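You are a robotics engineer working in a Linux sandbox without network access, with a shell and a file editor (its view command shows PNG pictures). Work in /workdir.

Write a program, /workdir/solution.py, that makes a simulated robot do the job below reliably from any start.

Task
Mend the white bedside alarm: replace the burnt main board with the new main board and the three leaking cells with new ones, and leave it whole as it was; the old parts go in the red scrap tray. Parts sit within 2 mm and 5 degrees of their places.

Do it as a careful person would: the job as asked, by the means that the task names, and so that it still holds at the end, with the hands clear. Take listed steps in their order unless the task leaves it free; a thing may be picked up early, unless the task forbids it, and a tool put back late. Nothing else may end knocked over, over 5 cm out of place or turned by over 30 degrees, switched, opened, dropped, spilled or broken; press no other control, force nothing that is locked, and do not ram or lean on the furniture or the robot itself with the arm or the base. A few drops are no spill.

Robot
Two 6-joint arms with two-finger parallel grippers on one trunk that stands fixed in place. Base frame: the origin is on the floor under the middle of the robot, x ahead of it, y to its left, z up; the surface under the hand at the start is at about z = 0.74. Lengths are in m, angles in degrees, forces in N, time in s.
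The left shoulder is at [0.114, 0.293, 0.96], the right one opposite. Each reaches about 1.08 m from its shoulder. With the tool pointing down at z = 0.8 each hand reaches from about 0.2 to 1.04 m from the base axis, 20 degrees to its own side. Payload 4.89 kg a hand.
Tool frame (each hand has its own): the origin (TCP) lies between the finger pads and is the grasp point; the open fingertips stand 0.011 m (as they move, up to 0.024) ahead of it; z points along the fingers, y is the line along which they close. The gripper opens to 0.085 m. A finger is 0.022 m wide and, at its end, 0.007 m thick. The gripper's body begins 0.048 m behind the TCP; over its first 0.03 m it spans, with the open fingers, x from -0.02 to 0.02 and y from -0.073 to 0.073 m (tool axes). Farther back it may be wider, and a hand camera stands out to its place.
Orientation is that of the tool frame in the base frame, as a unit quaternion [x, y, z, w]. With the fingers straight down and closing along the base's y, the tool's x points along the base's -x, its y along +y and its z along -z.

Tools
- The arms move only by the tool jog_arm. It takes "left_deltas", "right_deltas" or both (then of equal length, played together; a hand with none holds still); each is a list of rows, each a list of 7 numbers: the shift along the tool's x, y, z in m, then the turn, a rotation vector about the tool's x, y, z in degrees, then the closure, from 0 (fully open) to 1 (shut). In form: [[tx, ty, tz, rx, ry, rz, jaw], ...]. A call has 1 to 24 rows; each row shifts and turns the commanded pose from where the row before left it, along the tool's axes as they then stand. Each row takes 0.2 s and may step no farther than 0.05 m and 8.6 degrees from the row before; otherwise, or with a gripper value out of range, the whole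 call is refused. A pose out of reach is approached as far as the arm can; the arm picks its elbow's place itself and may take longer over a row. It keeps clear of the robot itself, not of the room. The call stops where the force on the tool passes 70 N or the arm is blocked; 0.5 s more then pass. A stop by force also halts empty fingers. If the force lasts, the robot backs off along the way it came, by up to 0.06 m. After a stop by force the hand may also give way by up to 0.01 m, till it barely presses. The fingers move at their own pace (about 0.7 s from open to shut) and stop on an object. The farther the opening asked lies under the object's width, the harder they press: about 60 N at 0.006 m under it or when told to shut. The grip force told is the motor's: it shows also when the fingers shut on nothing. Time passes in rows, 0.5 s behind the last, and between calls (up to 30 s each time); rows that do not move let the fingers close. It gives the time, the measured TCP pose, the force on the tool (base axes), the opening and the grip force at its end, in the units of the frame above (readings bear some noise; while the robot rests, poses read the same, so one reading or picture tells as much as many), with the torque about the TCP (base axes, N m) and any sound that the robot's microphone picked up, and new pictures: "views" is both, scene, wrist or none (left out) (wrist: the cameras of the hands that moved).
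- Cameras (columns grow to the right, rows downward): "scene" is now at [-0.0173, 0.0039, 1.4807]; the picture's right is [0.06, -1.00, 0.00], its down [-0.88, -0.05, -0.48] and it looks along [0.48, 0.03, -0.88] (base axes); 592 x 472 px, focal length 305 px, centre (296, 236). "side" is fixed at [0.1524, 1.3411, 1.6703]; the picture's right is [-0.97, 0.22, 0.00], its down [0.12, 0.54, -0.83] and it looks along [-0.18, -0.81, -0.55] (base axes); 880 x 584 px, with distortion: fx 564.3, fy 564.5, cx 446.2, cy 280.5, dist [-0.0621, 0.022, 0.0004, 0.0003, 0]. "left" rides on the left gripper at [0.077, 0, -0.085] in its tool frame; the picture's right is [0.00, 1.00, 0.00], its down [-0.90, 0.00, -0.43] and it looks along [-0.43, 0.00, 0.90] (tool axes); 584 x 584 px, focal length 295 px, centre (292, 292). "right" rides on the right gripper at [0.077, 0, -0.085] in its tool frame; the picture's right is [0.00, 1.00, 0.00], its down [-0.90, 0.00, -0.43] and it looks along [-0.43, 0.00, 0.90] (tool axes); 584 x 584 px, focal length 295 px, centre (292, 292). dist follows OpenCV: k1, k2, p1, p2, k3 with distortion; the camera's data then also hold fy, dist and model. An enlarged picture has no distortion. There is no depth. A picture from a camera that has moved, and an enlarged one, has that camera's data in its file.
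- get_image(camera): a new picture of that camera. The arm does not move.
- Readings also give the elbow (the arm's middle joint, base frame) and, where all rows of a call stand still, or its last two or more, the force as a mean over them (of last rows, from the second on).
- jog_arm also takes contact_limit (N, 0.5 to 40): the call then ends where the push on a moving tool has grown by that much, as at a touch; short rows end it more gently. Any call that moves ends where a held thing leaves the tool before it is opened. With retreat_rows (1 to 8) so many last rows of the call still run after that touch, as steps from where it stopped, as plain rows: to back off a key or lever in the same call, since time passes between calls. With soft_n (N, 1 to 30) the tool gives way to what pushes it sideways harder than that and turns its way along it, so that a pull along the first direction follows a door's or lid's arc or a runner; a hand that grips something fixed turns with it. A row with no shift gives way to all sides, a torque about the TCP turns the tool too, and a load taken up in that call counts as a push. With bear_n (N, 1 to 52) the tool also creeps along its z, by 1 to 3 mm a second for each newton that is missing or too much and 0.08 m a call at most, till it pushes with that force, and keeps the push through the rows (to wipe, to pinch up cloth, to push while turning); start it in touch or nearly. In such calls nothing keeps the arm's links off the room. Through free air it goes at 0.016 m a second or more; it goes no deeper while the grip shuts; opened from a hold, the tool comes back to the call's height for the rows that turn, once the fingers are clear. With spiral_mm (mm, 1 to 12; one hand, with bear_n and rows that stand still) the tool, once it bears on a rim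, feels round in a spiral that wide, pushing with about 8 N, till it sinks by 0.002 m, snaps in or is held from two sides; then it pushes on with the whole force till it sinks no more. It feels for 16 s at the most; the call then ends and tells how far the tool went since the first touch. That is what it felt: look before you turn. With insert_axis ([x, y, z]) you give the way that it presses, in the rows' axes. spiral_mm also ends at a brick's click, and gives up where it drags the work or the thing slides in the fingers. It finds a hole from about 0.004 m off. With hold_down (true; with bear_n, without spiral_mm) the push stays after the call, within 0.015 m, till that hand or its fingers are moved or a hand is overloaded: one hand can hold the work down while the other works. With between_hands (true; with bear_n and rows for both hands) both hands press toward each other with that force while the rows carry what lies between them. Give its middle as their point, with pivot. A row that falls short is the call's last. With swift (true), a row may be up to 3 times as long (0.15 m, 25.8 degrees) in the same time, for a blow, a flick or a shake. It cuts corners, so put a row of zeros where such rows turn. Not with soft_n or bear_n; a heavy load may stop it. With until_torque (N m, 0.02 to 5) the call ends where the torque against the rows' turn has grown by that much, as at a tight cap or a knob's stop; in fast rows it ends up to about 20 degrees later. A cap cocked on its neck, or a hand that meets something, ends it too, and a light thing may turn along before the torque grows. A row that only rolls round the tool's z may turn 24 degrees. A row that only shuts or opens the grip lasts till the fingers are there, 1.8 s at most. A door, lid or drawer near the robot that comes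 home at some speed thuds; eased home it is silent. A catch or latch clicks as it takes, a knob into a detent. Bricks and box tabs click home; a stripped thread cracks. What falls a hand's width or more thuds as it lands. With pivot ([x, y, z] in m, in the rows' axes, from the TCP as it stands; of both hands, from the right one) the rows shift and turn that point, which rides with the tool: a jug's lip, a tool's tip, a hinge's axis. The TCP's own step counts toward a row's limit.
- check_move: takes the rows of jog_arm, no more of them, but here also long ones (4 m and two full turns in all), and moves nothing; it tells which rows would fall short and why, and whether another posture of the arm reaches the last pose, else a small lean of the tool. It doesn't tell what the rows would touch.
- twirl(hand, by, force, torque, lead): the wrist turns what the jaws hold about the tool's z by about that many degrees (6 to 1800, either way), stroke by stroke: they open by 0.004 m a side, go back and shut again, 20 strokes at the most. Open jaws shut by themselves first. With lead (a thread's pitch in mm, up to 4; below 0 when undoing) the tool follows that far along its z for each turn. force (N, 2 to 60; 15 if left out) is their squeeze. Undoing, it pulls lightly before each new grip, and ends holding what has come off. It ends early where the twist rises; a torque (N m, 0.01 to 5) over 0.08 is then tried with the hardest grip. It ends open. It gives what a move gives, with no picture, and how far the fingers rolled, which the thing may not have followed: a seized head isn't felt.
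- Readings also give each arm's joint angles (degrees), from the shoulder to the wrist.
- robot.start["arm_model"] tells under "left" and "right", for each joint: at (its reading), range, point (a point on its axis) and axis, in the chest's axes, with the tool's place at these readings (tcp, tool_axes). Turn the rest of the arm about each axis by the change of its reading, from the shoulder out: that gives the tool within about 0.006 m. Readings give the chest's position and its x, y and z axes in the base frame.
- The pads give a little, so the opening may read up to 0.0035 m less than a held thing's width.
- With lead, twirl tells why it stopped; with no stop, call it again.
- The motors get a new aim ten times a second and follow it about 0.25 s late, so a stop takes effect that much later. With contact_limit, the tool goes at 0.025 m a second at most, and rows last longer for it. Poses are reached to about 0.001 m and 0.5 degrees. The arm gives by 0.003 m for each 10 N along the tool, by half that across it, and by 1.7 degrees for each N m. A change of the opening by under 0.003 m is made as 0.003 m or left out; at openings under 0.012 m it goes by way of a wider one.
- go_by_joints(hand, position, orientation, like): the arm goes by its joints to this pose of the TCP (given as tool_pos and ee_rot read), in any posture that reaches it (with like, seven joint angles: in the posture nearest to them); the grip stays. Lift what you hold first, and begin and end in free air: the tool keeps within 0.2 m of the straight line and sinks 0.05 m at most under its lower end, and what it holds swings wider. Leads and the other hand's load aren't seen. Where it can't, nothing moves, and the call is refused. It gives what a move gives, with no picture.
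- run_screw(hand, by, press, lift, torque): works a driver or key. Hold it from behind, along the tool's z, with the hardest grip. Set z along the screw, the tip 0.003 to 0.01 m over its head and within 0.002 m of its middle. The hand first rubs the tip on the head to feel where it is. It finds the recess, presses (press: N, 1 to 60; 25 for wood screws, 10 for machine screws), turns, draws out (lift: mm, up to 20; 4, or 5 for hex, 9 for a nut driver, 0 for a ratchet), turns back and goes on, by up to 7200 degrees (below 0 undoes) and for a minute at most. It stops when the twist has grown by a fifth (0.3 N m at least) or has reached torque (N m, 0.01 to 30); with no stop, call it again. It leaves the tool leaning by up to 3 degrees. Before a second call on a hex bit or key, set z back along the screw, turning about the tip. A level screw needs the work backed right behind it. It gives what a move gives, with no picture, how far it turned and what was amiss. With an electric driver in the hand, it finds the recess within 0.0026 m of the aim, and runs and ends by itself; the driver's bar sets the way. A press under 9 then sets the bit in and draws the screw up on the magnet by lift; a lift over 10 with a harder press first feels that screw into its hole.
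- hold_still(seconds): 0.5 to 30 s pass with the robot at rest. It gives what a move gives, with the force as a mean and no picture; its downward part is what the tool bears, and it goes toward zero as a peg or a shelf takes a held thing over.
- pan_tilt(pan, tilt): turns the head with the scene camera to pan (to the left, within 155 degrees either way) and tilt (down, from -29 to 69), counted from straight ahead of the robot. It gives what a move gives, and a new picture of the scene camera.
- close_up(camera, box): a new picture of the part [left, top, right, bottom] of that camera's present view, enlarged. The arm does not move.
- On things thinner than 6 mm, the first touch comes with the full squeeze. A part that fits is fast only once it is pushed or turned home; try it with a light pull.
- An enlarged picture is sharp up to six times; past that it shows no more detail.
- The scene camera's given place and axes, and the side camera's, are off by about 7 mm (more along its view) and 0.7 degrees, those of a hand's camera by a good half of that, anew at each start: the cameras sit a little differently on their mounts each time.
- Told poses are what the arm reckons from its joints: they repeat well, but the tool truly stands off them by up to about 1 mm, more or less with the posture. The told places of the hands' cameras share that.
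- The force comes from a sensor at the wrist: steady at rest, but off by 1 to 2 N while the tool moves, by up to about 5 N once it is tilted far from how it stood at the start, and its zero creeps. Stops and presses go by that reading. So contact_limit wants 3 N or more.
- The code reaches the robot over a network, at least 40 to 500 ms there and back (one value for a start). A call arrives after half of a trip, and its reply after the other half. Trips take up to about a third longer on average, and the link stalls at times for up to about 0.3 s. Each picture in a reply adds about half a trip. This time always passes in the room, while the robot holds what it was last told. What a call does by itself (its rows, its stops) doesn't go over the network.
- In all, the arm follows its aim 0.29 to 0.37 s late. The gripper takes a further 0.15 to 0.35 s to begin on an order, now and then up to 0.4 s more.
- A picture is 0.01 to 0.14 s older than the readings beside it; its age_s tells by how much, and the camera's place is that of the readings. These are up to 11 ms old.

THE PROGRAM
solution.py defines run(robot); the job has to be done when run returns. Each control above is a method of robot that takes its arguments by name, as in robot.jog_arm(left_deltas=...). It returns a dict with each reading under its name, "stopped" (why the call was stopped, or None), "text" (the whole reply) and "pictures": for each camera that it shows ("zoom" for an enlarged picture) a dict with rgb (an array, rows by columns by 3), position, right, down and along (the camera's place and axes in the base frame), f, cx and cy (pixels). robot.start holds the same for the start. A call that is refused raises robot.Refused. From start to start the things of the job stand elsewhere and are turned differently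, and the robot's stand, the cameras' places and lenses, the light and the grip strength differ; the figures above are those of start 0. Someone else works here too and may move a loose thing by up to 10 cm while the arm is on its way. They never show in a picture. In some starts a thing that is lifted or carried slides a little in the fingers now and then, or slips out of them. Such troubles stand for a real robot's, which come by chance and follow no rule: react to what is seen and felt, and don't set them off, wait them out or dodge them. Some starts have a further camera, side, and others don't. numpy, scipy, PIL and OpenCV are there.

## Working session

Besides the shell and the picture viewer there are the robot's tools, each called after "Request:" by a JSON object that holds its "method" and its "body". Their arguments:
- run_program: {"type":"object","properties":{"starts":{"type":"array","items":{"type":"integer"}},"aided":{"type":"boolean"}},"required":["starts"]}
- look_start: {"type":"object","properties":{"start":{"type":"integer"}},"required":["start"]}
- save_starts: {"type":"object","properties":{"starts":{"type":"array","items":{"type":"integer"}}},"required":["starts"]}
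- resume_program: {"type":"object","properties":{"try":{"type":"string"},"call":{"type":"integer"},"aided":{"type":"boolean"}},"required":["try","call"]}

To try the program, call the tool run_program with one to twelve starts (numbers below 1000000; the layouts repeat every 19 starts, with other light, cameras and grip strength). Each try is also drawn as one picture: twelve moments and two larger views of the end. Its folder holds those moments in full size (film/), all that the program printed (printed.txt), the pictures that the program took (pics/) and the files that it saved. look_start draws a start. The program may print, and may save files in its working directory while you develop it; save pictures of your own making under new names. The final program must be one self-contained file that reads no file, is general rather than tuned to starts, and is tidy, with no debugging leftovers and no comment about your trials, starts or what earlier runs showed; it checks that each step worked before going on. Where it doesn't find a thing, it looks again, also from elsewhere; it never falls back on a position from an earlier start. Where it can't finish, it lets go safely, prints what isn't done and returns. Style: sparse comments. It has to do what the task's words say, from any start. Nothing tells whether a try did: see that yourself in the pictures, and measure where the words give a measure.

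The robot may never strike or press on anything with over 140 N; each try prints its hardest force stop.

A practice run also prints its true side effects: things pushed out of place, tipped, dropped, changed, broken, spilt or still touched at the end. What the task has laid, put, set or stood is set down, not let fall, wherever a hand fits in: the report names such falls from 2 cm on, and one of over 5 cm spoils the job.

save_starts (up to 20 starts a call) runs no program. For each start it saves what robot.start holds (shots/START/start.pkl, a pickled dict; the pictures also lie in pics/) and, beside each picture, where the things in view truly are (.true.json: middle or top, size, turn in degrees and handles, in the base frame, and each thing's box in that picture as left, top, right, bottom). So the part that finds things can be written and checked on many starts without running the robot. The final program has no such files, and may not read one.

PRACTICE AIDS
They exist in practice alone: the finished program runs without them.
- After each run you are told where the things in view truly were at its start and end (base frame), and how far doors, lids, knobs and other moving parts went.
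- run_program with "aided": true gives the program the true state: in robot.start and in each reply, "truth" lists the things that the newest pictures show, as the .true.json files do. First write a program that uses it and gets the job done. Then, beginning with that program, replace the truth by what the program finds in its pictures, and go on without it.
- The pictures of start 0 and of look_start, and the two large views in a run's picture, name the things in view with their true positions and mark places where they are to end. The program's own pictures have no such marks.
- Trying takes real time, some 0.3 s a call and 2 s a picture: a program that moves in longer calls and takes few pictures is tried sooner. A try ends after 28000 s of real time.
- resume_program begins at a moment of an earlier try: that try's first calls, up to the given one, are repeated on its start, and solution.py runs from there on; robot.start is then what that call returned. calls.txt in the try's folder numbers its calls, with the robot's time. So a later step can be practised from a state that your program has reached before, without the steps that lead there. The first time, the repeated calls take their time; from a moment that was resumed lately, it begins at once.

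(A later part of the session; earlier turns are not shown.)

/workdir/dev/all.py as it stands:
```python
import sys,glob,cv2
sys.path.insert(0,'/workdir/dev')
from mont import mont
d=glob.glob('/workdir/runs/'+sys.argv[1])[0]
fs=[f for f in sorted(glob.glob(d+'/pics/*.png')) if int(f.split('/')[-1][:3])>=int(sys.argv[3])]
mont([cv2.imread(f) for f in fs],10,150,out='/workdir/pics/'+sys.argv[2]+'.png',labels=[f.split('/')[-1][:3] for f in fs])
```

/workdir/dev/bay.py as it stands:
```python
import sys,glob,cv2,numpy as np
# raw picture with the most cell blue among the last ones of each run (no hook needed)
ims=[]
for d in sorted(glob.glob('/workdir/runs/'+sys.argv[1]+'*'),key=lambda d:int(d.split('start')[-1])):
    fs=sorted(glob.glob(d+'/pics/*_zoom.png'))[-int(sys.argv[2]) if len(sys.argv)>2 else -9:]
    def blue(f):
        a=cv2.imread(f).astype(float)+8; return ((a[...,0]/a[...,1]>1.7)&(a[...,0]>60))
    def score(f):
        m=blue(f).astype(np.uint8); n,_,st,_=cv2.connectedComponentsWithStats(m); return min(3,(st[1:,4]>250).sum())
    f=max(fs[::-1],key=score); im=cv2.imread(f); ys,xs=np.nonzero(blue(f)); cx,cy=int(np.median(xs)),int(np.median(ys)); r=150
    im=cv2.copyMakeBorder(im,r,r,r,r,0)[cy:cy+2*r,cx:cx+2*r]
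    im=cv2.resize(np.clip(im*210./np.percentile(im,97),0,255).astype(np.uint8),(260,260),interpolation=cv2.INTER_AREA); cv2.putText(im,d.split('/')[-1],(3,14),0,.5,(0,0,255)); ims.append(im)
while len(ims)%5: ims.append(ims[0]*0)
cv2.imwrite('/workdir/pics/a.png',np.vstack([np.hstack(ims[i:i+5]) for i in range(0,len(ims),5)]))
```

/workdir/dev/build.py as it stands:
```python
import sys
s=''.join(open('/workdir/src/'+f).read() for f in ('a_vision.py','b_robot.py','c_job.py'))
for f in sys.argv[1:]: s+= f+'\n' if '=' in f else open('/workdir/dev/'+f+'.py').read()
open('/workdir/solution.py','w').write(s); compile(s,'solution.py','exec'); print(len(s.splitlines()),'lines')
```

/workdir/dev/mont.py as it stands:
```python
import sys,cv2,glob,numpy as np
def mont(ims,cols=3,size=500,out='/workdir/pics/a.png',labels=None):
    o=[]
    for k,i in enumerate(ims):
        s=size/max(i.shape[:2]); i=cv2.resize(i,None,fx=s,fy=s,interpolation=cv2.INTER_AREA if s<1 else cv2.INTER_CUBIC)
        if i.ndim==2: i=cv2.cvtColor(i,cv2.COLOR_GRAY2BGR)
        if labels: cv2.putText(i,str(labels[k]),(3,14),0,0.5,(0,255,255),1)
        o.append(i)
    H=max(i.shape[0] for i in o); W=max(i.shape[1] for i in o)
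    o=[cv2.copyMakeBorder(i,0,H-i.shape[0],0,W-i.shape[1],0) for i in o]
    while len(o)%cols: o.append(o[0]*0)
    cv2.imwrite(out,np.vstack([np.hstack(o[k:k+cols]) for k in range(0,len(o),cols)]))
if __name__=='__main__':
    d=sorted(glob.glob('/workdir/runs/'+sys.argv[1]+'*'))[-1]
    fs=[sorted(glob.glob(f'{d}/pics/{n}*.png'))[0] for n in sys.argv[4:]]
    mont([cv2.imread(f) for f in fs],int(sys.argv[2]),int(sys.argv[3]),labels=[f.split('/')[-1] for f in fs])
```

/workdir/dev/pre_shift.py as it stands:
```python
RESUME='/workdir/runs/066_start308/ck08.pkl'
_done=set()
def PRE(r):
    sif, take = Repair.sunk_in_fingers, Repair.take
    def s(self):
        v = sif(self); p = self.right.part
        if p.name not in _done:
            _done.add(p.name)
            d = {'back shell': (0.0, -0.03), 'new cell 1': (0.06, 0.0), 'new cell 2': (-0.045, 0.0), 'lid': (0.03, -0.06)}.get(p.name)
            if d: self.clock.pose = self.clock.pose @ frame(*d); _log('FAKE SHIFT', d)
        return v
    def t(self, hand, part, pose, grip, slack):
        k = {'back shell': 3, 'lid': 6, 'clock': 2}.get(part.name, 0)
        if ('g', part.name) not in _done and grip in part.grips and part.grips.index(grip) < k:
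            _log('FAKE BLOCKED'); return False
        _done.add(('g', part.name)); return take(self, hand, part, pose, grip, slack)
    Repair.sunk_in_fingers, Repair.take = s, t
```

Request:
{"method": "resume_program", "body": {"try": "066_start308", "call": 242, "aided": true}}

```text
start 308: the program ran to its end; ended at 988 s after 353 calls; force stops 0; side effects: none; picture: runs/070_start308/film.png
truly, at the start (base frame, m): clock front case middle [0.345, 0.077, 0.759], turned -79.0 degrees; new main board middle [0.349, -0.05, 0.764], turned -94.0 degrees; clock back shell middle [0.344, 0.076, 0.775], turned -79.0 degrees; new cell middle [0.397, -0.066, 0.756], turned 131.0 degrees; new cell middle [0.475, -0.128, 0.756], turned 59.0 degrees; new cell middle [0.269, -0.182, 0.756], turned 153.0 degrees; battery bay lid middle [0.346, 0.063, 0.785], turned -79.0 degrees; red scrap tray top [0.513, 0.047, 0.755], turned -24.0 degrees; leaflet middle [0.772, 0.231, 0.873], turned -99.0 degrees; project board middle [0.433, 0.084, 0.75], turned -94.0 degrees; scrap tray middle [0.513, 0.047, 0.764], turned -24.0 degrees; folded grey t-shirt middle [0.664, -0.441, 0.769], turned -89.0 degrees
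truly, at the end (base frame, m): clock front case middle [0.352, 0.126, 0.759], turned -75.0 degrees; clock back shell middle [0.35, 0.125, 0.775], turned -75.0 degrees; battery bay lid middle [0.354, 0.112, 0.785], turned -76.0 degrees; burnt main board middle [0.47, 0.066, 0.76], turned -115.0 degrees; leaking cell middle [0.514, 0.047, 0.76], turned -23.0 degrees; leaking cell middle [0.543, 0.035, 0.76], turned -23.0 degrees; leaking cell middle [0.564, 0.026, 0.76], turned -24.0 degrees; red scrap tray top [0.513, 0.047, 0.755], turned -24.0 degrees; teal t-shirt middle [0.594, 0.637, 0.776], its own corners (two of the hem, then the upper outer ends) [[0.539, 0.592, 0.741], [0.576, 0.708, 0.741], [0.517, 0.637, 0.744], [0.618, 0.557, 0.741]], the middle of its top edge [0.553, 0.557, 0.762], 14% lying open; banana plug middle [0.416, 0.748, 0.746], turned 180.0 degrees; banana plug middle [0.454, 0.748, 0.746], turned 180.0 degrees; banana plug middle [0.374, 0.748, 0.746], turned 180.0 degrees; banana plug middle [0.416, -0.502, 0.746], turned 0.0 degrees; banana plug middle [0.454, -0.502, 0.746], turned 0.0 degrees; banana plug middle [0.374, -0.502, 0.746], turned 0.0 degrees; banana plug middle [0.336, 0.748, 0.746], turned -180.0 degrees
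mended
calls 595 t 987.8
```

```bash
cd /workdir && d=$(ls -d runs/*_start308 | tail -1); grep "STEP\|FAKE SH\|find\|EXC\|look_again\|False\|press_\|= take\|free_place\|SEAT\|heard" $d/log.txt | cut -c1-110 | head -90
```

```text
 242  471.8  STEP 8 fit the back shell
 263  497.8    = take True grip 3
 265  500.9   = held_squarely False [65.7 0.3 0.0 y0.2]
 265  500.9    = free_place (0.4816 0.2591 0.7508 y-99.5 p0.0)
 277  522.5    = take True grip 0
 283  530.8   FAKE SHIFT (0.0, -0.03)
 288  537.9   = press_home missed off [ 0.   0.6 11.2]
 291  541.0   = spot right clock False
 291  541.0   > find right clock 0
 309  563.7     ! ['heard: snap'] 
 313  568.9   = press_home home off [ 0.5  0.4 -0.4]
 316  573.1  STEP 9 fit new cell 1
 326  591.8    = take True grip 0
 331  598.6   FAKE SHIFT (0.06, 0.0)
 336  607.5   = press_home missed off [-0.2  0.5 -5.8]
 338  609.0   = spot right clock False
 338  609.0   > find right clock 0
 348  620.0     ! ['heard: snap'] 
 349  621.3   = press_home home off [-0.   0.4  0.3]
 352  625.3  STEP 10 fit new cell 2
 360  640.0    = take True grip 0
 365  648.0   FAKE SHIFT (-0.045, 0.0)
 374  661.6   = press_home stuck off [ 1.1 -0.  -2.4]
 380  668.1    = measure_loose (0.3449 0.1084 0.7878 y170.8 p-0.0) SEAT
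 383  673.7          = spot right clock False
 383  673.7          > find right clock 0
 401  694.1         = take True grip 2
 419  729.4      = squeeze False right (0.3361 0.0580 0.8079 y170.3 p-0.0) F[1.1, 0.8, 0.2] w0.0000
 422  733.6     = take False grip -
 429  749.5     = spot right new cell 2 False
 429  749.5     > find right new cell 2 1
 439  767.9    = take True grip 0
 448  781.4     ! ['heard: snap'] 
 449  782.6   = press_home home off [-0.  -0.   0.3]
 452  787.4  STEP 11 fit new cell 3
 455  792.5     = spot right new cell 3 False
 455  792.5     > find right new cell 3 1
 465  809.9    = take True grip 0
 475  821.1     ! ['heard: snap'] 
 476  822.4   = press_home home off [0.3 0.5 1. ]
 479  827.5  STEP 12 fit the lid
 514  869.1    = take True grip 6
 516  872.1   = held_squarely False [0.1 -0.5 4.9 y-90.2]
 516  872.1    = free_place (0.3256 0.3390 0.7508 y-93.6 p0.0)
 528  895.1    = take True grip 0
 534  902.8   FAKE SHIFT (0.03, -0.06)
 550  925.4   = press_home stuck off [1.8 0.7 2.4]
 553  928.4   = spot right clock False
 553  928.4   > find right clock 0
 569  946.8     ! ['heard: snap'] 
 572  950.6   = press_home home off [0.3 0.5 0.2]
 575  955.3  STEP 13 check the tray
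 577  957.4  STEP 14 check the clock
 588  974.7      = take True grip 0
```

```bash
cd /workdir && python3 dev/build.py && awk 'length>105{print FILENAME": "FNR": "length}' solution.py; cp solution.py dev/solution_v12.py; rm -rf dev/src_v12; cp -r src dev/src_v12
```

```text
1732 lines
```

Request:
{"method": "run_program", "body": {"starts": [315,317,318,319,320,321,322,323,324,326,327,335]}}

```text
start 315: the program ran to its end; ended at 860 s after 387 calls; force stops 0; side effects: none; picture: runs/071_start315/film.png
truly, at the start (base frame, m): clock front case middle [0.525, 0.193, 0.759], turned -109.0 degrees; new main board middle [0.39, -0.017, 0.764], turned -90.0 degrees; clock back shell middle [0.524, 0.193, 0.775], turned -109.0 degrees; new cell middle [0.322, -0.051, 0.756], turned 103.0 degrees; new cell middle [0.535, 0.047, 0.756], turned -150.0 degrees; new cell middle [0.431, -0.206, 0.745], turned 84.0 degrees; battery bay lid middle [0.519, 0.18, 0.785], turned -109.0 degrees; red scrap tray top [0.54, -0.082, 0.755], turned -90.0 degrees; scrap tray middle [0.54, -0.082, 0.764], turned -90.0 degrees; project board middle [0.465, 0.123, 0.75], turned -90.0 degrees; leaflet middle [0.842, 0.069, 0.873], turned -107.0 degrees; teal t-shirt middle [0.644, 0.637, 0.776], its own corners (two of the hem, then the upper outer ends) [[0.589, 0.592, 0.741], [0.626, 0.708, 0.741], [0.567, 0.637, 0.744], [0.668, 0.557, 0.741]], the middle of its top edge [0.603, 0.557, 0.762], 14% lying open
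truly, at the end (base frame, m): clock front case middle [0.532, 0.198, 0.759], turned -109.0 degrees; new main board middle [0.537, 0.219, 0.767], turned -109.0 degrees; clock back shell middle [0.53, 0.199, 0.775], turned -108.0 degrees; new cell middle [0.533, 0.208, 0.784], turned -109.0 degrees; new cell middle [0.526, 0.185, 0.785], turned -109.0 degrees; new cell middle [0.518, 0.163, 0.784], turned -109.0 degrees; battery bay lid middle [0.526, 0.185, 0.785], turned -108.0 degrees; burnt main board middle [0.544, -0.128, 0.76], turned 180.0 degrees; leaking cell middle [0.541, -0.078, 0.76], turned -90.0 degrees; leaking cell middle [0.54, -0.049, 0.76], turned -90.0 degrees; leaking cell middle [0.541, -0.026, 0.76], turned -90.0 degrees; red scrap tray top [0.54, -0.082, 0.755], turned -90.0 degrees; banana plug middle [0.424, 0.748, 0.746], turned 180.0 degrees; banana plug middle [0.386, 0.748, 0.746], turned -180.0 degrees; banana plug middle [0.466, 0.748, 0.746], turned 180.0 degrees; banana plug middle [0.424, -0.502, 0.746], turned 0.0 degrees
The clock is mended.

start 317: the program ran to its end; ended at 977 s after 457 calls; force stops 0; side effects: none; picture: runs/071_start317/film.png
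truly, at the start (base frame, m): clock front case middle [0.529, 0.151, 0.759], turned -68.0 degrees; new main board middle [0.372, -0.087, 0.764], turned -88.0 degrees; clock back shell middle [0.527, 0.15, 0.775], turned -68.0 degrees; new cell middle [0.329, -0.164, 0.756], turned 30.0 degrees; new cell middle [0.437, 0.023, 0.756], turned -163.0 degrees; new cell middle [0.318, -0.246, 0.756], turned 134.0 degrees; battery bay lid middle [0.532, 0.137, 0.785], turned -68.0 degrees; red scrap tray top [0.524, -0.148, 0.755], turned -88.0 degrees; scrap tray middle [0.524, -0.148, 0.764], turned -88.0 degrees; teal t-shirt middle [0.594, 0.587, 0.776], its own corners (two of the hem, then the upper outer ends) [[0.539, 0.542, 0.741], [0.576, 0.658, 0.741], [0.517, 0.587, 0.744], [0.618, 0.507, 0.741]], the middle of its top edge [0.553, 0.507, 0.762], 14% lying open; project board middle [0.443, 0.055, 0.75], turned -88.0 degrees; leaflet middle [0.779, 0.107, 0.873], turned -96.0 degrees
truly, at the end (base frame, m): clock front case middle [0.573, 0.173, 0.759], turned -67.0 degrees; new main board middle [0.562, 0.192, 0.767], turned -67.0 degrees; clock back shell middle [0.571, 0.172, 0.775], turned -67.0 degrees; new cell middle [0.586, 0.137, 0.784], turned -67.0 degrees; new cell middle [0.567, 0.181, 0.784], turned -67.0 degrees; new cell middle [0.576, 0.159, 0.784], turned -67.0 degrees; battery bay lid middle [0.576, 0.159, 0.785], turned -67.0 degrees; burnt main board middle [0.529, -0.193, 0.76], turned 1.0 degrees; leaking cell middle [0.524, -0.142, 0.76], turned 92.0 degrees; leaking cell middle [0.524, -0.118, 0.76], turned 91.0 degrees; leaking cell middle [0.522, -0.076, 0.76], turned -88.0 degrees; red scrap tray top [0.524, -0.148, 0.755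], turned -88.0 degrees; teal t-shirt middle [0.594, 0.587, 0.776], its own corners (two of the hem, then the upper outer ends) [[0.539, 0.542, 0.741], [0.576, 0.658, 0.741], [0.517, 0.587, 0.744], [0.618, 0.507, 0.741]], the middle of its top edge [0.553, 0.507, 0.762], 14% lying open; banana plug middle [0.416, 0.698, 0.746], turned 180.0 degrees; banana plug middle [0.454, 0.698, 0.746], turned 180.0 degrees; banana plug middle [0.374, 0.698, 0.746], turned 180.0 degrees
The clock is mended.

start 318: the program ran to its end; ended at 782 s after 357 calls; force stops 0; side effects: none; picture: runs/071_start318/film.png
truly, at the start (base frame, m): clock front case middle [0.449, 0.279, 0.759], turned -98.0 degrees; new main board middle [0.34, 0.033, 0.764], turned -90.0 degrees; clock back shell middle [0.447, 0.28, 0.775], turned -98.0 degrees; new cell middle [0.391, 0.09, 0.756], turned 151.0 degrees; new cell middle [0.247, -0.057, 0.753], turned 69.0 degrees; new cell middle [0.444, -0.191, 0.745], turned 143.0 degrees; battery bay lid middle [0.445, 0.266, 0.785], turned -98.0 degrees; red scrap tray top [0.49, -0.032, 0.755], turned -90.0 degrees; scrap tray middle [0.49, -0.032, 0.764], turned -90.0 degrees; project board middle [0.415, 0.173, 0.75], turned -90.0 degrees; leaflet middle [0.803, 0.169, 0.873], turned -83.0 degrees; teal t-shirt middle [0.594, 0.687, 0.776], its own corners (two of the hem, then the upper outer ends) [[0.539, 0.642, 0.741], [0.576, 0.758, 0.741], [0.517, 0.687, 0.744], [0.618, 0.607, 0.741]], the middle of its top edge [0.553, 0.607, 0.762], 14% lying open; banana plug middle [0.454, 0.798, 0.746], turned 180.0 degrees; banana plug middle [0.416, 0.798, 0.746], turned 180.0 degrees; banana plug middle [0.374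, 0.798, 0.746], turned 180.0 degrees; banana plug middle [0.336, 0.798, 0.746], turned -180.0 degrees
truly, at the end (base frame, m): clock front case middle [0.45, 0.287, 0.759], turned -97.0 degrees; new main board middle [0.451, 0.309, 0.767], turned -97.0 degrees; clock back shell middle [0.448, 0.287, 0.775], turned -97.0 degrees; new cell middle [0.447, 0.274, 0.785], turned -97.0 degrees; new cell middle [0.444, 0.25, 0.784], turned -97.0 degrees; new cell middle [0.45, 0.297, 0.785], turned -97.0 degrees; battery bay lid middle [0.447, 0.274, 0.785], turned -97.0 degrees; burnt main board middle [0.491, -0.08, 0.76], turned 179.0 degrees; leaking cell middle [0.49, -0.027, 0.76], turned -90.0 degrees; leaking cell middle [0.49, -0.004, 0.76], turned -90.0 degrees; leaking cell middle [0.492, 0.023, 0.76], turned -93.0 degrees; red scrap tray top [0.49, -0.033, 0.755], turned -90.0 degrees; banana plug middle [0.416, -0.452, 0.746], turned 0.0 degrees; banana plug middle [0.454, -0.452, 0.746], turned 0.0 degrees; banana plug middle [0.374, -0.452, 0.746], turned 0.0 degrees; banana plug middle [0.336, -0.452, 0.746], turned 0.0 degrees
The clock is mended.

start 319: the program ran to its end; ended at 711 s after 378 calls; force stops 0; side effects: none; picture: runs/071_start319/film.png
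truly, at the start (base frame, m): clock front case middle [0.656, 0.208, 0.759], turned -105.0 degrees; new main board middle [0.49, -0.017, 0.764], turned -90.0 degrees; clock back shell middle [0.654, 0.209, 0.775], turned -105.0 degrees; new cell middle [0.543, 0.009, 0.756], turned 35.0 degrees; new cell middle [0.433, 0.029, 0.756], turned -57.0 degrees; new cell middle [0.571, -0.245, 0.745], turned 138.0 degrees; battery bay lid middle [0.65, 0.195, 0.785], turned -105.0 degrees; red scrap tray top [0.64, -0.082, 0.755], turned -90.0 degrees; scrap tray middle [0.64, -0.082, 0.764], turned -90.0 degrees; project board middle [0.565, 0.123, 0.75], turned -90.0 degrees; leaflet middle [0.898, 0.193, 0.873], turned -78.0 degrees
truly, at the end (base frame, m): clock front case middle [0.666, 0.212, 0.759], turned -104.0 degrees; new main board middle [0.669, 0.234, 0.767], turned -104.0 degrees; clock back shell middle [0.664, 0.213, 0.775], turned -104.0 degrees; new cell middle [0.655, 0.176, 0.784], turned -104.0 degrees; new cell middle [0.661, 0.199, 0.784], turned -104.0 degrees; new cell middle [0.667, 0.223, 0.784], turned -104.0 degrees; battery bay lid middle [0.661, 0.199, 0.785], turned -104.0 degrees; burnt main board middle [0.639, -0.129, 0.76], turned 179.0 degrees; leaking cell middle [0.641, -0.077, 0.76], turned -91.0 degrees; leaking cell middle [0.641, -0.05, 0.76], turned -90.0 degrees; leaking cell middle [0.641, -0.027, 0.76], turned -91.0 degrees; red scrap tray top [0.64, -0.082, 0.755], turned -90.0 degrees; banana plug middle [0.406, 0.748, 0.746], turned -180.0 degrees; banana plug middle [0.444, 0.748, 0.746], turned 180.0 degrees; jack plug middle [0.406, -0.503, 0.746], turned 0.0 degrees; jack plug middle [0.444, -0.503, 0.746],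 turned 0.0 degrees
The clock is mended.

start 320: the program ran to its end; ended at 730 s after 379 calls; force stops 0; side effects: none; picture: runs/071_start320/film.png
truly, at the start (base frame, m): clock front case middle [0.429, 0.196, 0.759], turned -60.0 degrees; new main board middle [0.39, 0.033, 0.764], turned -90.0 degrees; clock back shell middle [0.427, 0.195, 0.775], turned -60.0 degrees; new cell middle [0.3, -0.118, 0.754], turned 81.0 degrees; new cell middle [0.334, -0.053, 0.756], turned -164.0 degrees; new cell middle [0.41, -0.147, 0.756], turned -140.0 degrees; battery bay lid middle [0.434, 0.183, 0.785], turned -60.0 degrees; red scrap tray top [0.54, -0.032, 0.755], turned -90.0 degrees; scrap tray middle [0.54, -0.032, 0.764], turned -90.0 degrees; project board middle [0.465, 0.173, 0.75], turned -90.0 degrees; leaflet middle [0.848, 0.131, 0.873], turned -76.0 degrees; folded grey t-shirt middle [0.714, -0.391, 0.769], turned -89.0 degrees; folded grey t-shirt middle [0.731, -0.386, 0.749], turned -91.0 degrees
truly, at the end (base frame, m): clock front case middle [0.433, 0.199, 0.759], turned -60.0 degrees; new main board middle [0.42, 0.217, 0.767], turned -59.0 degrees; clock back shell middle [0.431, 0.198, 0.775], turned -59.0 degrees; new cell middle [0.438, 0.186, 0.784], turned -59.0 degrees; new cell middle [0.426, 0.207, 0.784], turned -59.0 degrees; new cell middle [0.451, 0.166, 0.784], turned -60.0 degrees; battery bay lid middle [0.438, 0.186, 0.785], turned -59.0 degrees; burnt main board middle [0.538, -0.079, 0.76], turned 0.0 degrees; leaking cell middle [0.541, -0.028, 0.76], turned 89.0 degrees; leaking cell middle [0.54, 0.012, 0.76], turned -90.0 degrees; leaking cell middle [0.541, 0.026, 0.76], turned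 90.0 degrees; red scrap tray top [0.54, -0.032, 0.755], turned -90.0 degrees; banana plug middle [0.424, -0.452, 0.746], turned 0.0 degrees; banana plug middle [0.386, -0.452, 0.746], turned 0.0 degrees; banana plug middle [0.466, -0.452, 0.746], turned 0.0 degrees; jack plug middle [0.344, -0.453, 0.746], turned 0.0 degrees
The clock is mended.

start 321: the program ran to its end; ended at 585 s after 335 calls; force stops 0; side effects: none; picture: runs/071_start321/film.png
truly, at the start (base frame, m): clock front case middle [0.542, 0.171, 0.759], turned -104.0 degrees; new main board middle [0.39, 0.033, 0.764], turned -90.0 degrees; clock back shell middle [0.54, 0.171, 0.775], turned -104.0 degrees; new cell middle [0.316, -0.019, 0.756], turned -151.0 degrees; new cell middle [0.384, 0.142, 0.756], turned -133.0 degrees; new cell middle [0.41, -0.221, 0.745], turned -113.0 degrees; battery bay lid middle [0.537, 0.158, 0.785], turned -104.0 degrees; red scrap tray top [0.54, -0.032, 0.755], turned -90.0 degrees; scrap tray middle [0.54, -0.032, 0.764], turned -90.0 degrees; teal t-shirt middle [0.644, 0.687, 0.776], its own corners (two of the hem, then the upper outer ends) [[0.589, 0.642, 0.741], [0.626, 0.758, 0.741], [0.567, 0.687, 0.744], [0.668, 0.607, 0.741]], the middle of its top edge [0.603, 0.607, 0.762], 14% lying open; leaflet middle [0.816, 0.059, 0.873], turned -82.0 degrees; project board middle [0.465, 0.173, 0.75], turned -90.0 degrees; banana plug middle [0.504, 0.798, 0.746], turned 180.0 degrees; banana plug middle [0.466, 0.798, 0.746], turned 180.0 degrees; banana plug middle [0.424, 0.798, 0.746], turned 180.0 degrees; folded grey t-shirt middle [0.714, -0.391, 0.769], turned -89.0 degrees
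truly, at the end (base frame, m): clock front case middle [0.548, 0.177, 0.759], turned -103.0 degrees; new main board middle [0.551, 0.199, 0.767], turned -103.0 degrees; clock back shell middle [0.546, 0.178, 0.775], turned -103.0 degrees; new cell middle [0.543, 0.164, 0.784], turned -103.0 degrees; new cell middle [0.549, 0.188, 0.784], turned -103.0 degrees; new cell middle [0.538, 0.141, 0.784], turned -103.0 degrees; battery bay lid middle [0.543, 0.164, 0.785], turned -103.0 degrees; burnt main board middle [0.541, 0.014, 0.76], turned 179.0 degrees; leaking cell middle [0.54, -0.036, 0.76], turned -90.0 degrees; leaking cell middle [0.542, -0.061, 0.76], turned -89.0 degrees; leaking cell middle [0.54, -0.087, 0.76], turned -90.0 degrees; red scrap tray top [0.54, -0.032, 0.755], turned -90.0 degrees; banana plug middle [0.424, -0.452, 0.746], turned 0.0 degrees; banana plug middle [0.386, -0.452, 0.746], turned 0.0 degrees; banana plug middle [0.466, -0.452, 0.746], turned 0.0 degrees; jack plug middle [0.344, -0.453, 0.746], turned 0.0 degrees
The clock is mended.

start 322: the program ran to its end; ended at 838 s after 417 calls; force stops 0; side effects: none; picture: runs/071_start322/film.png
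truly, at the start (base frame, m): clock front case middle [0.47, 0.218, 0.759], turned -106.0 degrees; new main board middle [0.477, 0.096, 0.764], turned -93.0 degrees; clock back shell middle [0.469, 0.219, 0.775], turned -106.0 degrees; new cell middle [0.521, 0.008, 0.756], turned 162.0 degrees; new cell middle [0.414, -0.005, 0.756], turned -147.0 degrees; new cell middle [0.394, -0.06, 0.756], turned -149.0 degrees; battery bay lid middle [0.465, 0.205, 0.785], turned -106.0 degrees; red scrap tray top [0.653, 0.124, 0.755], turned -162.0 degrees; scrap tray middle [0.653, 0.124, 0.764], turned -162.0 degrees; project board middle [0.56, 0.232, 0.75], turned -93.0 degrees; leaflet middle [0.877, 0.097, 0.873], turned -93.0 degrees
truly, at the end (base frame, m): clock front case middle [0.47, 0.219, 0.759], turned -104.0 degrees; new main board middle [0.473, 0.241, 0.767], turned -104.0 degrees; clock back shell middle [0.468, 0.22, 0.775], turned -105.0 degrees; new cell middle [0.47, 0.229, 0.784], turned -105.0 degrees; new cell middle [0.464, 0.206, 0.784], turned -104.0 degrees; new cell middle [0.458, 0.183, 0.784], turned -104.0 degrees; battery bay lid middle [0.464, 0.206, 0.785], turned -105.0 degrees; burnt main board middle [0.697, 0.14, 0.76], turned -71.0 degrees; leaking cell middle [0.654, 0.125, 0.76], turned 19.0 degrees; leaking cell middle [0.617, 0.11, 0.76], turned -162.0 degrees; leaking cell middle [0.603, 0.106, 0.76], turned 18.0 degrees; red scrap tray top [0.653, 0.124, 0.755], turned -162.0 degrees; jack plug middle [0.394, -0.403, 0.746], turned 0.0 degrees; banana plug middle [0.436, -0.402, 0.746], turned 0.0 degrees; banana plug middle [0.474, -0.402, 0.746], turned 0.0 degrees; jack plug middle [0.356, -0.403, 0.746], turned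 0.0 degrees
The clock is mended.

start 323: the program ran to its end; ended at 781 s after 362 calls; force stops 0; side effects: none; picture: runs/071_start323/film.png
truly, at the start (base frame, m): clock front case middle [0.393, 0.173, 0.759], turned -79.0 degrees; new main board middle [0.34, 0.033, 0.764], turned -90.0 degrees; clock back shell middle [0.391, 0.173, 0.775], turned -79.0 degrees; new cell middle [0.391, 0.005, 0.756], turned -144.0 degrees; new cell middle [0.265, -0.076, 0.756], turned 31.0 degrees; new cell middle [0.348, -0.213, 0.745], turned 40.0 degrees; battery bay lid middle [0.394, 0.159, 0.785], turned -79.0 degrees; red scrap tray top [0.49, -0.032, 0.755], turned -90.0 degrees; scrap tray middle [0.49, -0.032, 0.764], turned -90.0 degrees; leaflet middle [0.765, 0.066, 0.873], turned -82.0 degrees; teal t-shirt middle [0.594, 0.687, 0.776], its own corners (two of the hem, then the upper outer ends) [[0.539, 0.642, 0.741], [0.576, 0.758, 0.741], [0.517, 0.687, 0.744], [0.618, 0.607, 0.741]], the middle of its top edge [0.553, 0.607, 0.762], 14% lying open; project board middle [0.415, 0.173, 0.75], turned -90.0 degrees; folded grey t-shirt middle [0.664, -0.391, 0.769], turned -89.0 degrees; folded grey t-shirt middle [0.681, -0.386, 0.749], turned -91.0 degrees
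truly, at the end (base frame, m): clock front case middle [0.4, 0.176, 0.759], turned -77.0 degrees; new main board middle [0.393, 0.197, 0.767], turned -78.0 degrees; clock back shell middle [0.398, 0.176, 0.775], turned -77.0 degrees; new cell middle [0.396, 0.185, 0.785], turned -77.0 degrees; new cell middle [0.401, 0.162, 0.784], turned -78.0 degrees; new cell middle [0.406, 0.139, 0.784], turned -78.0 degrees; battery bay lid middle [0.401, 0.162, 0.785], turned -77.0 degrees; burnt main board middle [0.491, -0.079, 0.76], turned 0.0 degrees; leaking cell middle [0.489, -0.03, 0.76], turned 90.0 degrees; leaking cell middle [0.49, 0.0, 0.76], turned 90.0 degrees; leaking cell middle [0.49, 0.037, 0.76], turned -90.0 degrees; red scrap tray top [0.49, -0.032, 0.755], turned -90.0 degrees; banana plug middle [0.416, -0.452, 0.746], turned 0.0 degrees; banana plug middle [0.454, -0.452, 0.746], turned 0.0 degrees; banana plug middle [0.374, -0.452, 0.746], turned 0.0 degrees; banana plug middle [0.336, -0.452, 0.746], turned 0.0 degrees
The clock is mended.

start 324: the program ran to its end; ended at 626 s after 339 calls; force stops 0; side effects: none; picture: runs/071_start324/film.png
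truly, at the start (base frame, m): clock front case middle [0.413, 0.158, 0.759], turned -134.0 degrees; new main board middle [0.34, -0.017, 0.764], turned -90.0 degrees; clock back shell middle [0.411, 0.159, 0.775], turned -134.0 degrees; new cell middle [0.283, 0.007, 0.756], turned 2.0 degrees; new cell middle [0.232, -0.16, 0.745], turned -164.0 degrees; new cell middle [0.432, -0.248, 0.745], turned 157.0 degrees; battery bay lid middle [0.402, 0.149, 0.785], turned -134.0 degrees; red scrap tray top [0.49, -0.082, 0.755], turned -90.0 degrees; scrap tray middle [0.49, -0.082, 0.764], turned -90.0 degrees; teal t-shirt middle [0.594, 0.637, 0.776], its own corners (two of the hem, then the upper outer ends) [[0.539, 0.592, 0.741], [0.576, 0.708, 0.741], [0.517, 0.637, 0.744], [0.618, 0.557, 0.741]], the middle of its top edge [0.553, 0.557, 0.762], 14% lying open; leaflet middle [0.783, 0.143, 0.873], turned -95.0 degrees; project board middle [0.415, 0.123, 0.75], turned -90.0 degrees; folded grey t-shirt middle [0.664, -0.441, 0.769], turned -89.0 degrees; folded grey t-shirt middle [0.681, -0.436, 0.749], turned -91.0 degrees; banana plug middle [0.454, 0.748, 0.746], turned 180.0 degrees
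truly, at the end (base frame, m): clock front case middle [0.419, 0.163, 0.759], turned -134.0 degrees; new main board middle [0.432, 0.18, 0.767], turned -133.0 degrees; clock back shell middle [0.417, 0.164, 0.775], turned -134.0 degrees; new cell middle [0.424, 0.172, 0.784], turned -134.0 degrees; new cell middle [0.391, 0.137, 0.785], turned 47.0 degrees; new cell middle [0.408, 0.154, 0.784], turned -134.0 degrees; battery bay lid middle [0.408, 0.154, 0.785], turned -134.0 degrees; burnt main board middle [0.491, -0.129, 0.76], turned 180.0 degrees; leaking cell middle [0.49, -0.079, 0.76], turned -90.0 degrees; leaking cell middle [0.491, -0.049, 0.76], turned -90.0 degrees; leaking cell middle [0.491, -0.022, 0.76], turned -89.0 degrees; red scrap tray top [0.49, -0.082, 0.755], turned -90.0 degrees; teal t-shirt middle [0.594, 0.637, 0.776], its own corners (two of the hem, then the upper outer ends) [[0.539, 0.592, 0.741], [0.576, 0.708, 0.741], [0.517, 0.637, 0.744], [0.618, 0.557, 0.741]], the middle of its top edge [0.553, 0.557, 0.762], 14% lying open; banana plug middle [0.416, 0.748, 0.746], turned 180.0 degrees; banana plug middle [0.454, 0.748, 0.746], turned 180.0 degrees; banana plug middle [0.416, -0.502, 0.746], turned 0.0 degrees
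The clock is mended.

start 326: the program ran to its end; ended at 902 s after 425 calls; force stops 0; side effects: none; picture: runs/071_start326/film.png
truly, at the start (base frame, m): clock front case middle [0.451, 0.073, 0.759], turned -128.0 degrees; new main board middle [0.426, -0.076, 0.764], turned -96.0 degrees; clock back shell middle [0.45, 0.075, 0.775], turned -128.0 degrees; new cell middle [0.41, -0.17, 0.756], turned 8.0 degrees; new cell middle [0.351, -0.183, 0.756], turned 17.0 degrees; new cell middle [0.431, -0.235, 0.756], turned -114.0 degrees; battery bay lid middle [0.441, 0.064, 0.785], turned -128.0 degrees; red scrap tray top [0.568, -0.157, 0.755], turned -96.0 degrees; scrap tray middle [0.568, -0.157, 0.764], turned -96.0 degrees; project board middle [0.515, 0.055, 0.75], turned -96.0 degrees; leaflet middle [0.852, 0.146, 0.873], turned -88.0 degrees
truly, at the end (base frame, m): clock front case middle [0.463, 0.073, 0.759], turned -128.0 degrees; new main board middle [0.475, 0.091, 0.767], turned -128.0 degrees; clock back shell middle [0.462, 0.074, 0.775], turned -128.0 degrees; new cell middle [0.453, 0.063, 0.785], turned -128.0 degrees; new cell middle [0.438, 0.044, 0.784], turned -128.0 degrees; new cell middle [0.468, 0.082, 0.784], turned -128.0 degrees; battery bay lid middle [0.453, 0.063, 0.785], turned -128.0 degrees; burnt main board middle [0.565, -0.202, 0.76], turned 174.0 degrees; leaking cell middle [0.569, -0.149, 0.76], turned -96.0 degrees; leaking cell middle [0.573, -0.123, 0.76], turned -96.0 degrees; leaking cell middle [0.576, -0.097, 0.76], turned -96.0 degrees; red scrap tray top [0.568, -0.157, 0.755], turned -96.0 degrees; banana plug middle [0.424, 0.698, 0.746], turned 180.0 degrees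; banana plug middle [0.386, 0.698, 0.746], turned -180.0 degrees; banana plug middle [0.466, 0.698, 0.746], turned 180.0 degrees; banana plug middle [0.344, 0.698, 0.746], turned 180.0 degrees
The clock is mended.

start 327: the program ran to its end; ended at 853 s after 380 calls; force stops 0; side effects: none; picture: runs/071_start327/film.png
truly, at the start (base frame, m): clock front case middle [0.345, 0.077, 0.759], turned -79.0 degrees; new main board middle [0.349, -0.05, 0.764], turned -94.0 degrees; clock back shell middle [0.344, 0.076, 0.775], turned -79.0 degrees; new cell middle [0.397, -0.066, 0.756], turned 131.0 degrees; new cell middle [0.475, -0.128, 0.756], turned 59.0 degrees; new cell middle [0.269, -0.182, 0.756], turned 153.0 degrees; battery bay lid middle [0.346, 0.063, 0.785], turned -79.0 degrees; red scrap tray top [0.513, 0.047, 0.755], turned -24.0 degrees; leaflet middle [0.772, 0.231, 0.873], turned -99.0 degrees; teal t-shirt middle [0.594, 0.637, 0.776], its own corners (two of the hem, then the upper outer ends) [[0.539, 0.592, 0.741], [0.576, 0.708, 0.741], [0.517, 0.637, 0.744], [0.618, 0.557, 0.741]], the middle of its top edge [0.553, 0.557, 0.762], 14% lying open; scrap tray middle [0.513, 0.047, 0.764], turned -24.0 degrees; project board middle [0.433, 0.084, 0.75], turned -94.0 degrees; folded grey t-shirt middle [0.664, -0.441, 0.769], turned -89.0 degrees
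truly, at the end (base frame, m): clock front case middle [0.348, 0.077, 0.759], turned -77.0 degrees; new main board middle [0.341, 0.098, 0.767], turned -78.0 degrees; clock back shell middle [0.346, 0.076, 0.775], turned -78.0 degrees; new cell middle [0.344, 0.086, 0.784], turned -77.0 degrees; new cell middle [0.349, 0.063, 0.784], turned -77.0 degrees; new cell middle [0.354, 0.039, 0.784], turned -78.0 degrees; battery bay lid middle [0.349, 0.062, 0.785], turned -78.0 degrees; burnt main board middle [0.554, 0.028, 0.76], turned -114.0 degrees; leaking cell middle [0.506, 0.05, 0.76], turned -24.0 degrees; leaking cell middle [0.482, 0.062, 0.76], turned -23.0 degrees; leaking cell middle [0.462, 0.07, 0.76], turned -23.0 degrees; red scrap tray top [0.513, 0.047, 0.755], turned -24.0 degrees; teal t-shirt middle [0.594, 0.637, 0.776], its own corners (two of the hem, then the upper outer ends) [[0.539, 0.592, 0.741], [0.576, 0.708, 0.741], [0.517, 0.637, 0.744], [0.618, 0.557, 0.741]], the middle of its top edge [0.553, 0.557, 0.762], 14% lying open; banana plug middle [0.416, -0.502, 0.746], turned 0.0 degrees; banana plug middle [0.454, 0.748, 0.746], turned 180.0 degrees; banana plug middle [0.454, -0.502, 0.746], turned 0.0 degrees
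The clock is mended.

start 335: the program ran to its end; ended at 787 s after 357 calls; force stops 0; side effects: none; picture: runs/071_start335/film.png
truly, at the start (base frame, m): clock front case middle [0.387, 0.168, 0.759], turned -134.0 degrees; new main board middle [0.344, -0.054, 0.764], turned -91.0 degrees; clock back shell middle [0.386, 0.169, 0.775], turned -134.0 degrees; new cell middle [0.268, -0.058, 0.756], turned -54.0 degrees; new cell middle [0.248, -0.226, 0.753], turned 87.0 degrees; new cell middle [0.315, -0.243, 0.753], turned 16.0 degrees; battery bay lid middle [0.376, 0.159, 0.785], turned -134.0 degrees; red scrap tray top [0.496, -0.044, 0.755], turned 139.0 degrees; teal t-shirt middle [0.593, 0.587, 0.776], its own corners (two of the hem, then the upper outer ends) [[0.538, 0.542, 0.741], [0.576, 0.658, 0.741], [0.517, 0.587, 0.744], [0.618, 0.507, 0.741]], the middle of its top edge [0.553, 0.507, 0.762], 14% lying open; scrap tray middle [0.496, -0.044, 0.764], turned 139.0 degrees; banana plug middle [0.454, 0.698, 0.746], turned -180.0 degrees; banana plug middle [0.416, 0.698, 0.746], turned -180.0 degrees; banana plug middle [0.374, 0.698, 0.746], turned -180.0 degrees; project board middle [0.422, 0.084, 0.75], turned -91.0 degrees; banana plug middle [0.336, 0.698, 0.746], turned -180.0 degrees; leaflet middle [0.745, 0.201, 0.873], turned -89.0 degrees
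truly, at the end (base frame, m): clock front case middle [0.395, 0.169, 0.759], turned -135.0 degrees; new main board middle [0.409, 0.186, 0.767], turned -135.0 degrees; clock back shell middle [0.394, 0.17, 0.775], turned -135.0 degrees; new cell middle [0.384, 0.16, 0.785], turned -134.0 degrees; new cell middle [0.367, 0.143, 0.785], turned -134.0 degrees; new cell middle [0.401, 0.177, 0.784], turned -134.0 degrees; battery bay lid middle [0.384, 0.16, 0.785], turned -135.0 degrees; burnt main board middle [0.531, -0.075, 0.76], turned -131.0 degrees; leaking cell middle [0.492, -0.04, 0.76], turned -41.0 degrees; leaking cell middle [0.472, -0.025, 0.76], turned -41.0 degrees; leaking cell middle [0.452, -0.008, 0.76], turned -41.0 degrees; red scrap tray top [0.496, -0.044, 0.755], turned 139.0 degrees; teal t-shirt middle [0.593, 0.587, 0.776], its own corners (two of the hem, then the upper outer ends) [[0.538, 0.542, 0.741], [0.576, 0.658, 0.741], [0.517, 0.587, 0.744], [0.618, 0.507, 0.741]], the middle of its top edge [0.553, 0.507, 0.762], 14% lying open; banana plug middle [0.416, 0.698, 0.746], turned -180.0 degrees; banana plug middle [0.454, 0.698, 0.746], turned -180.0 degrees; banana plug middle [0.374, 0.698, 0.746], turned -180.0 degrees
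The clock is mended.
```

```bash
cd /workdir; cmp solution.py dev/solution_v12.py && echo same; for d in runs/071_*; do echo -n "$(basename $d):$(grep -c hold_still $d/calls.txt) "; done; cd dev && python3 bay.py 071 && cd .. && python3 dev/all.py 071_start317 b 0
```

```text
same
071_start315:0 071_start317:1 071_start318:1 071_start319:0 071_start320:0 071_start321:0 071_start322:1 071_start323:0 071_start324:0 071_start326:0 071_start327:0 071_start335:0 
```

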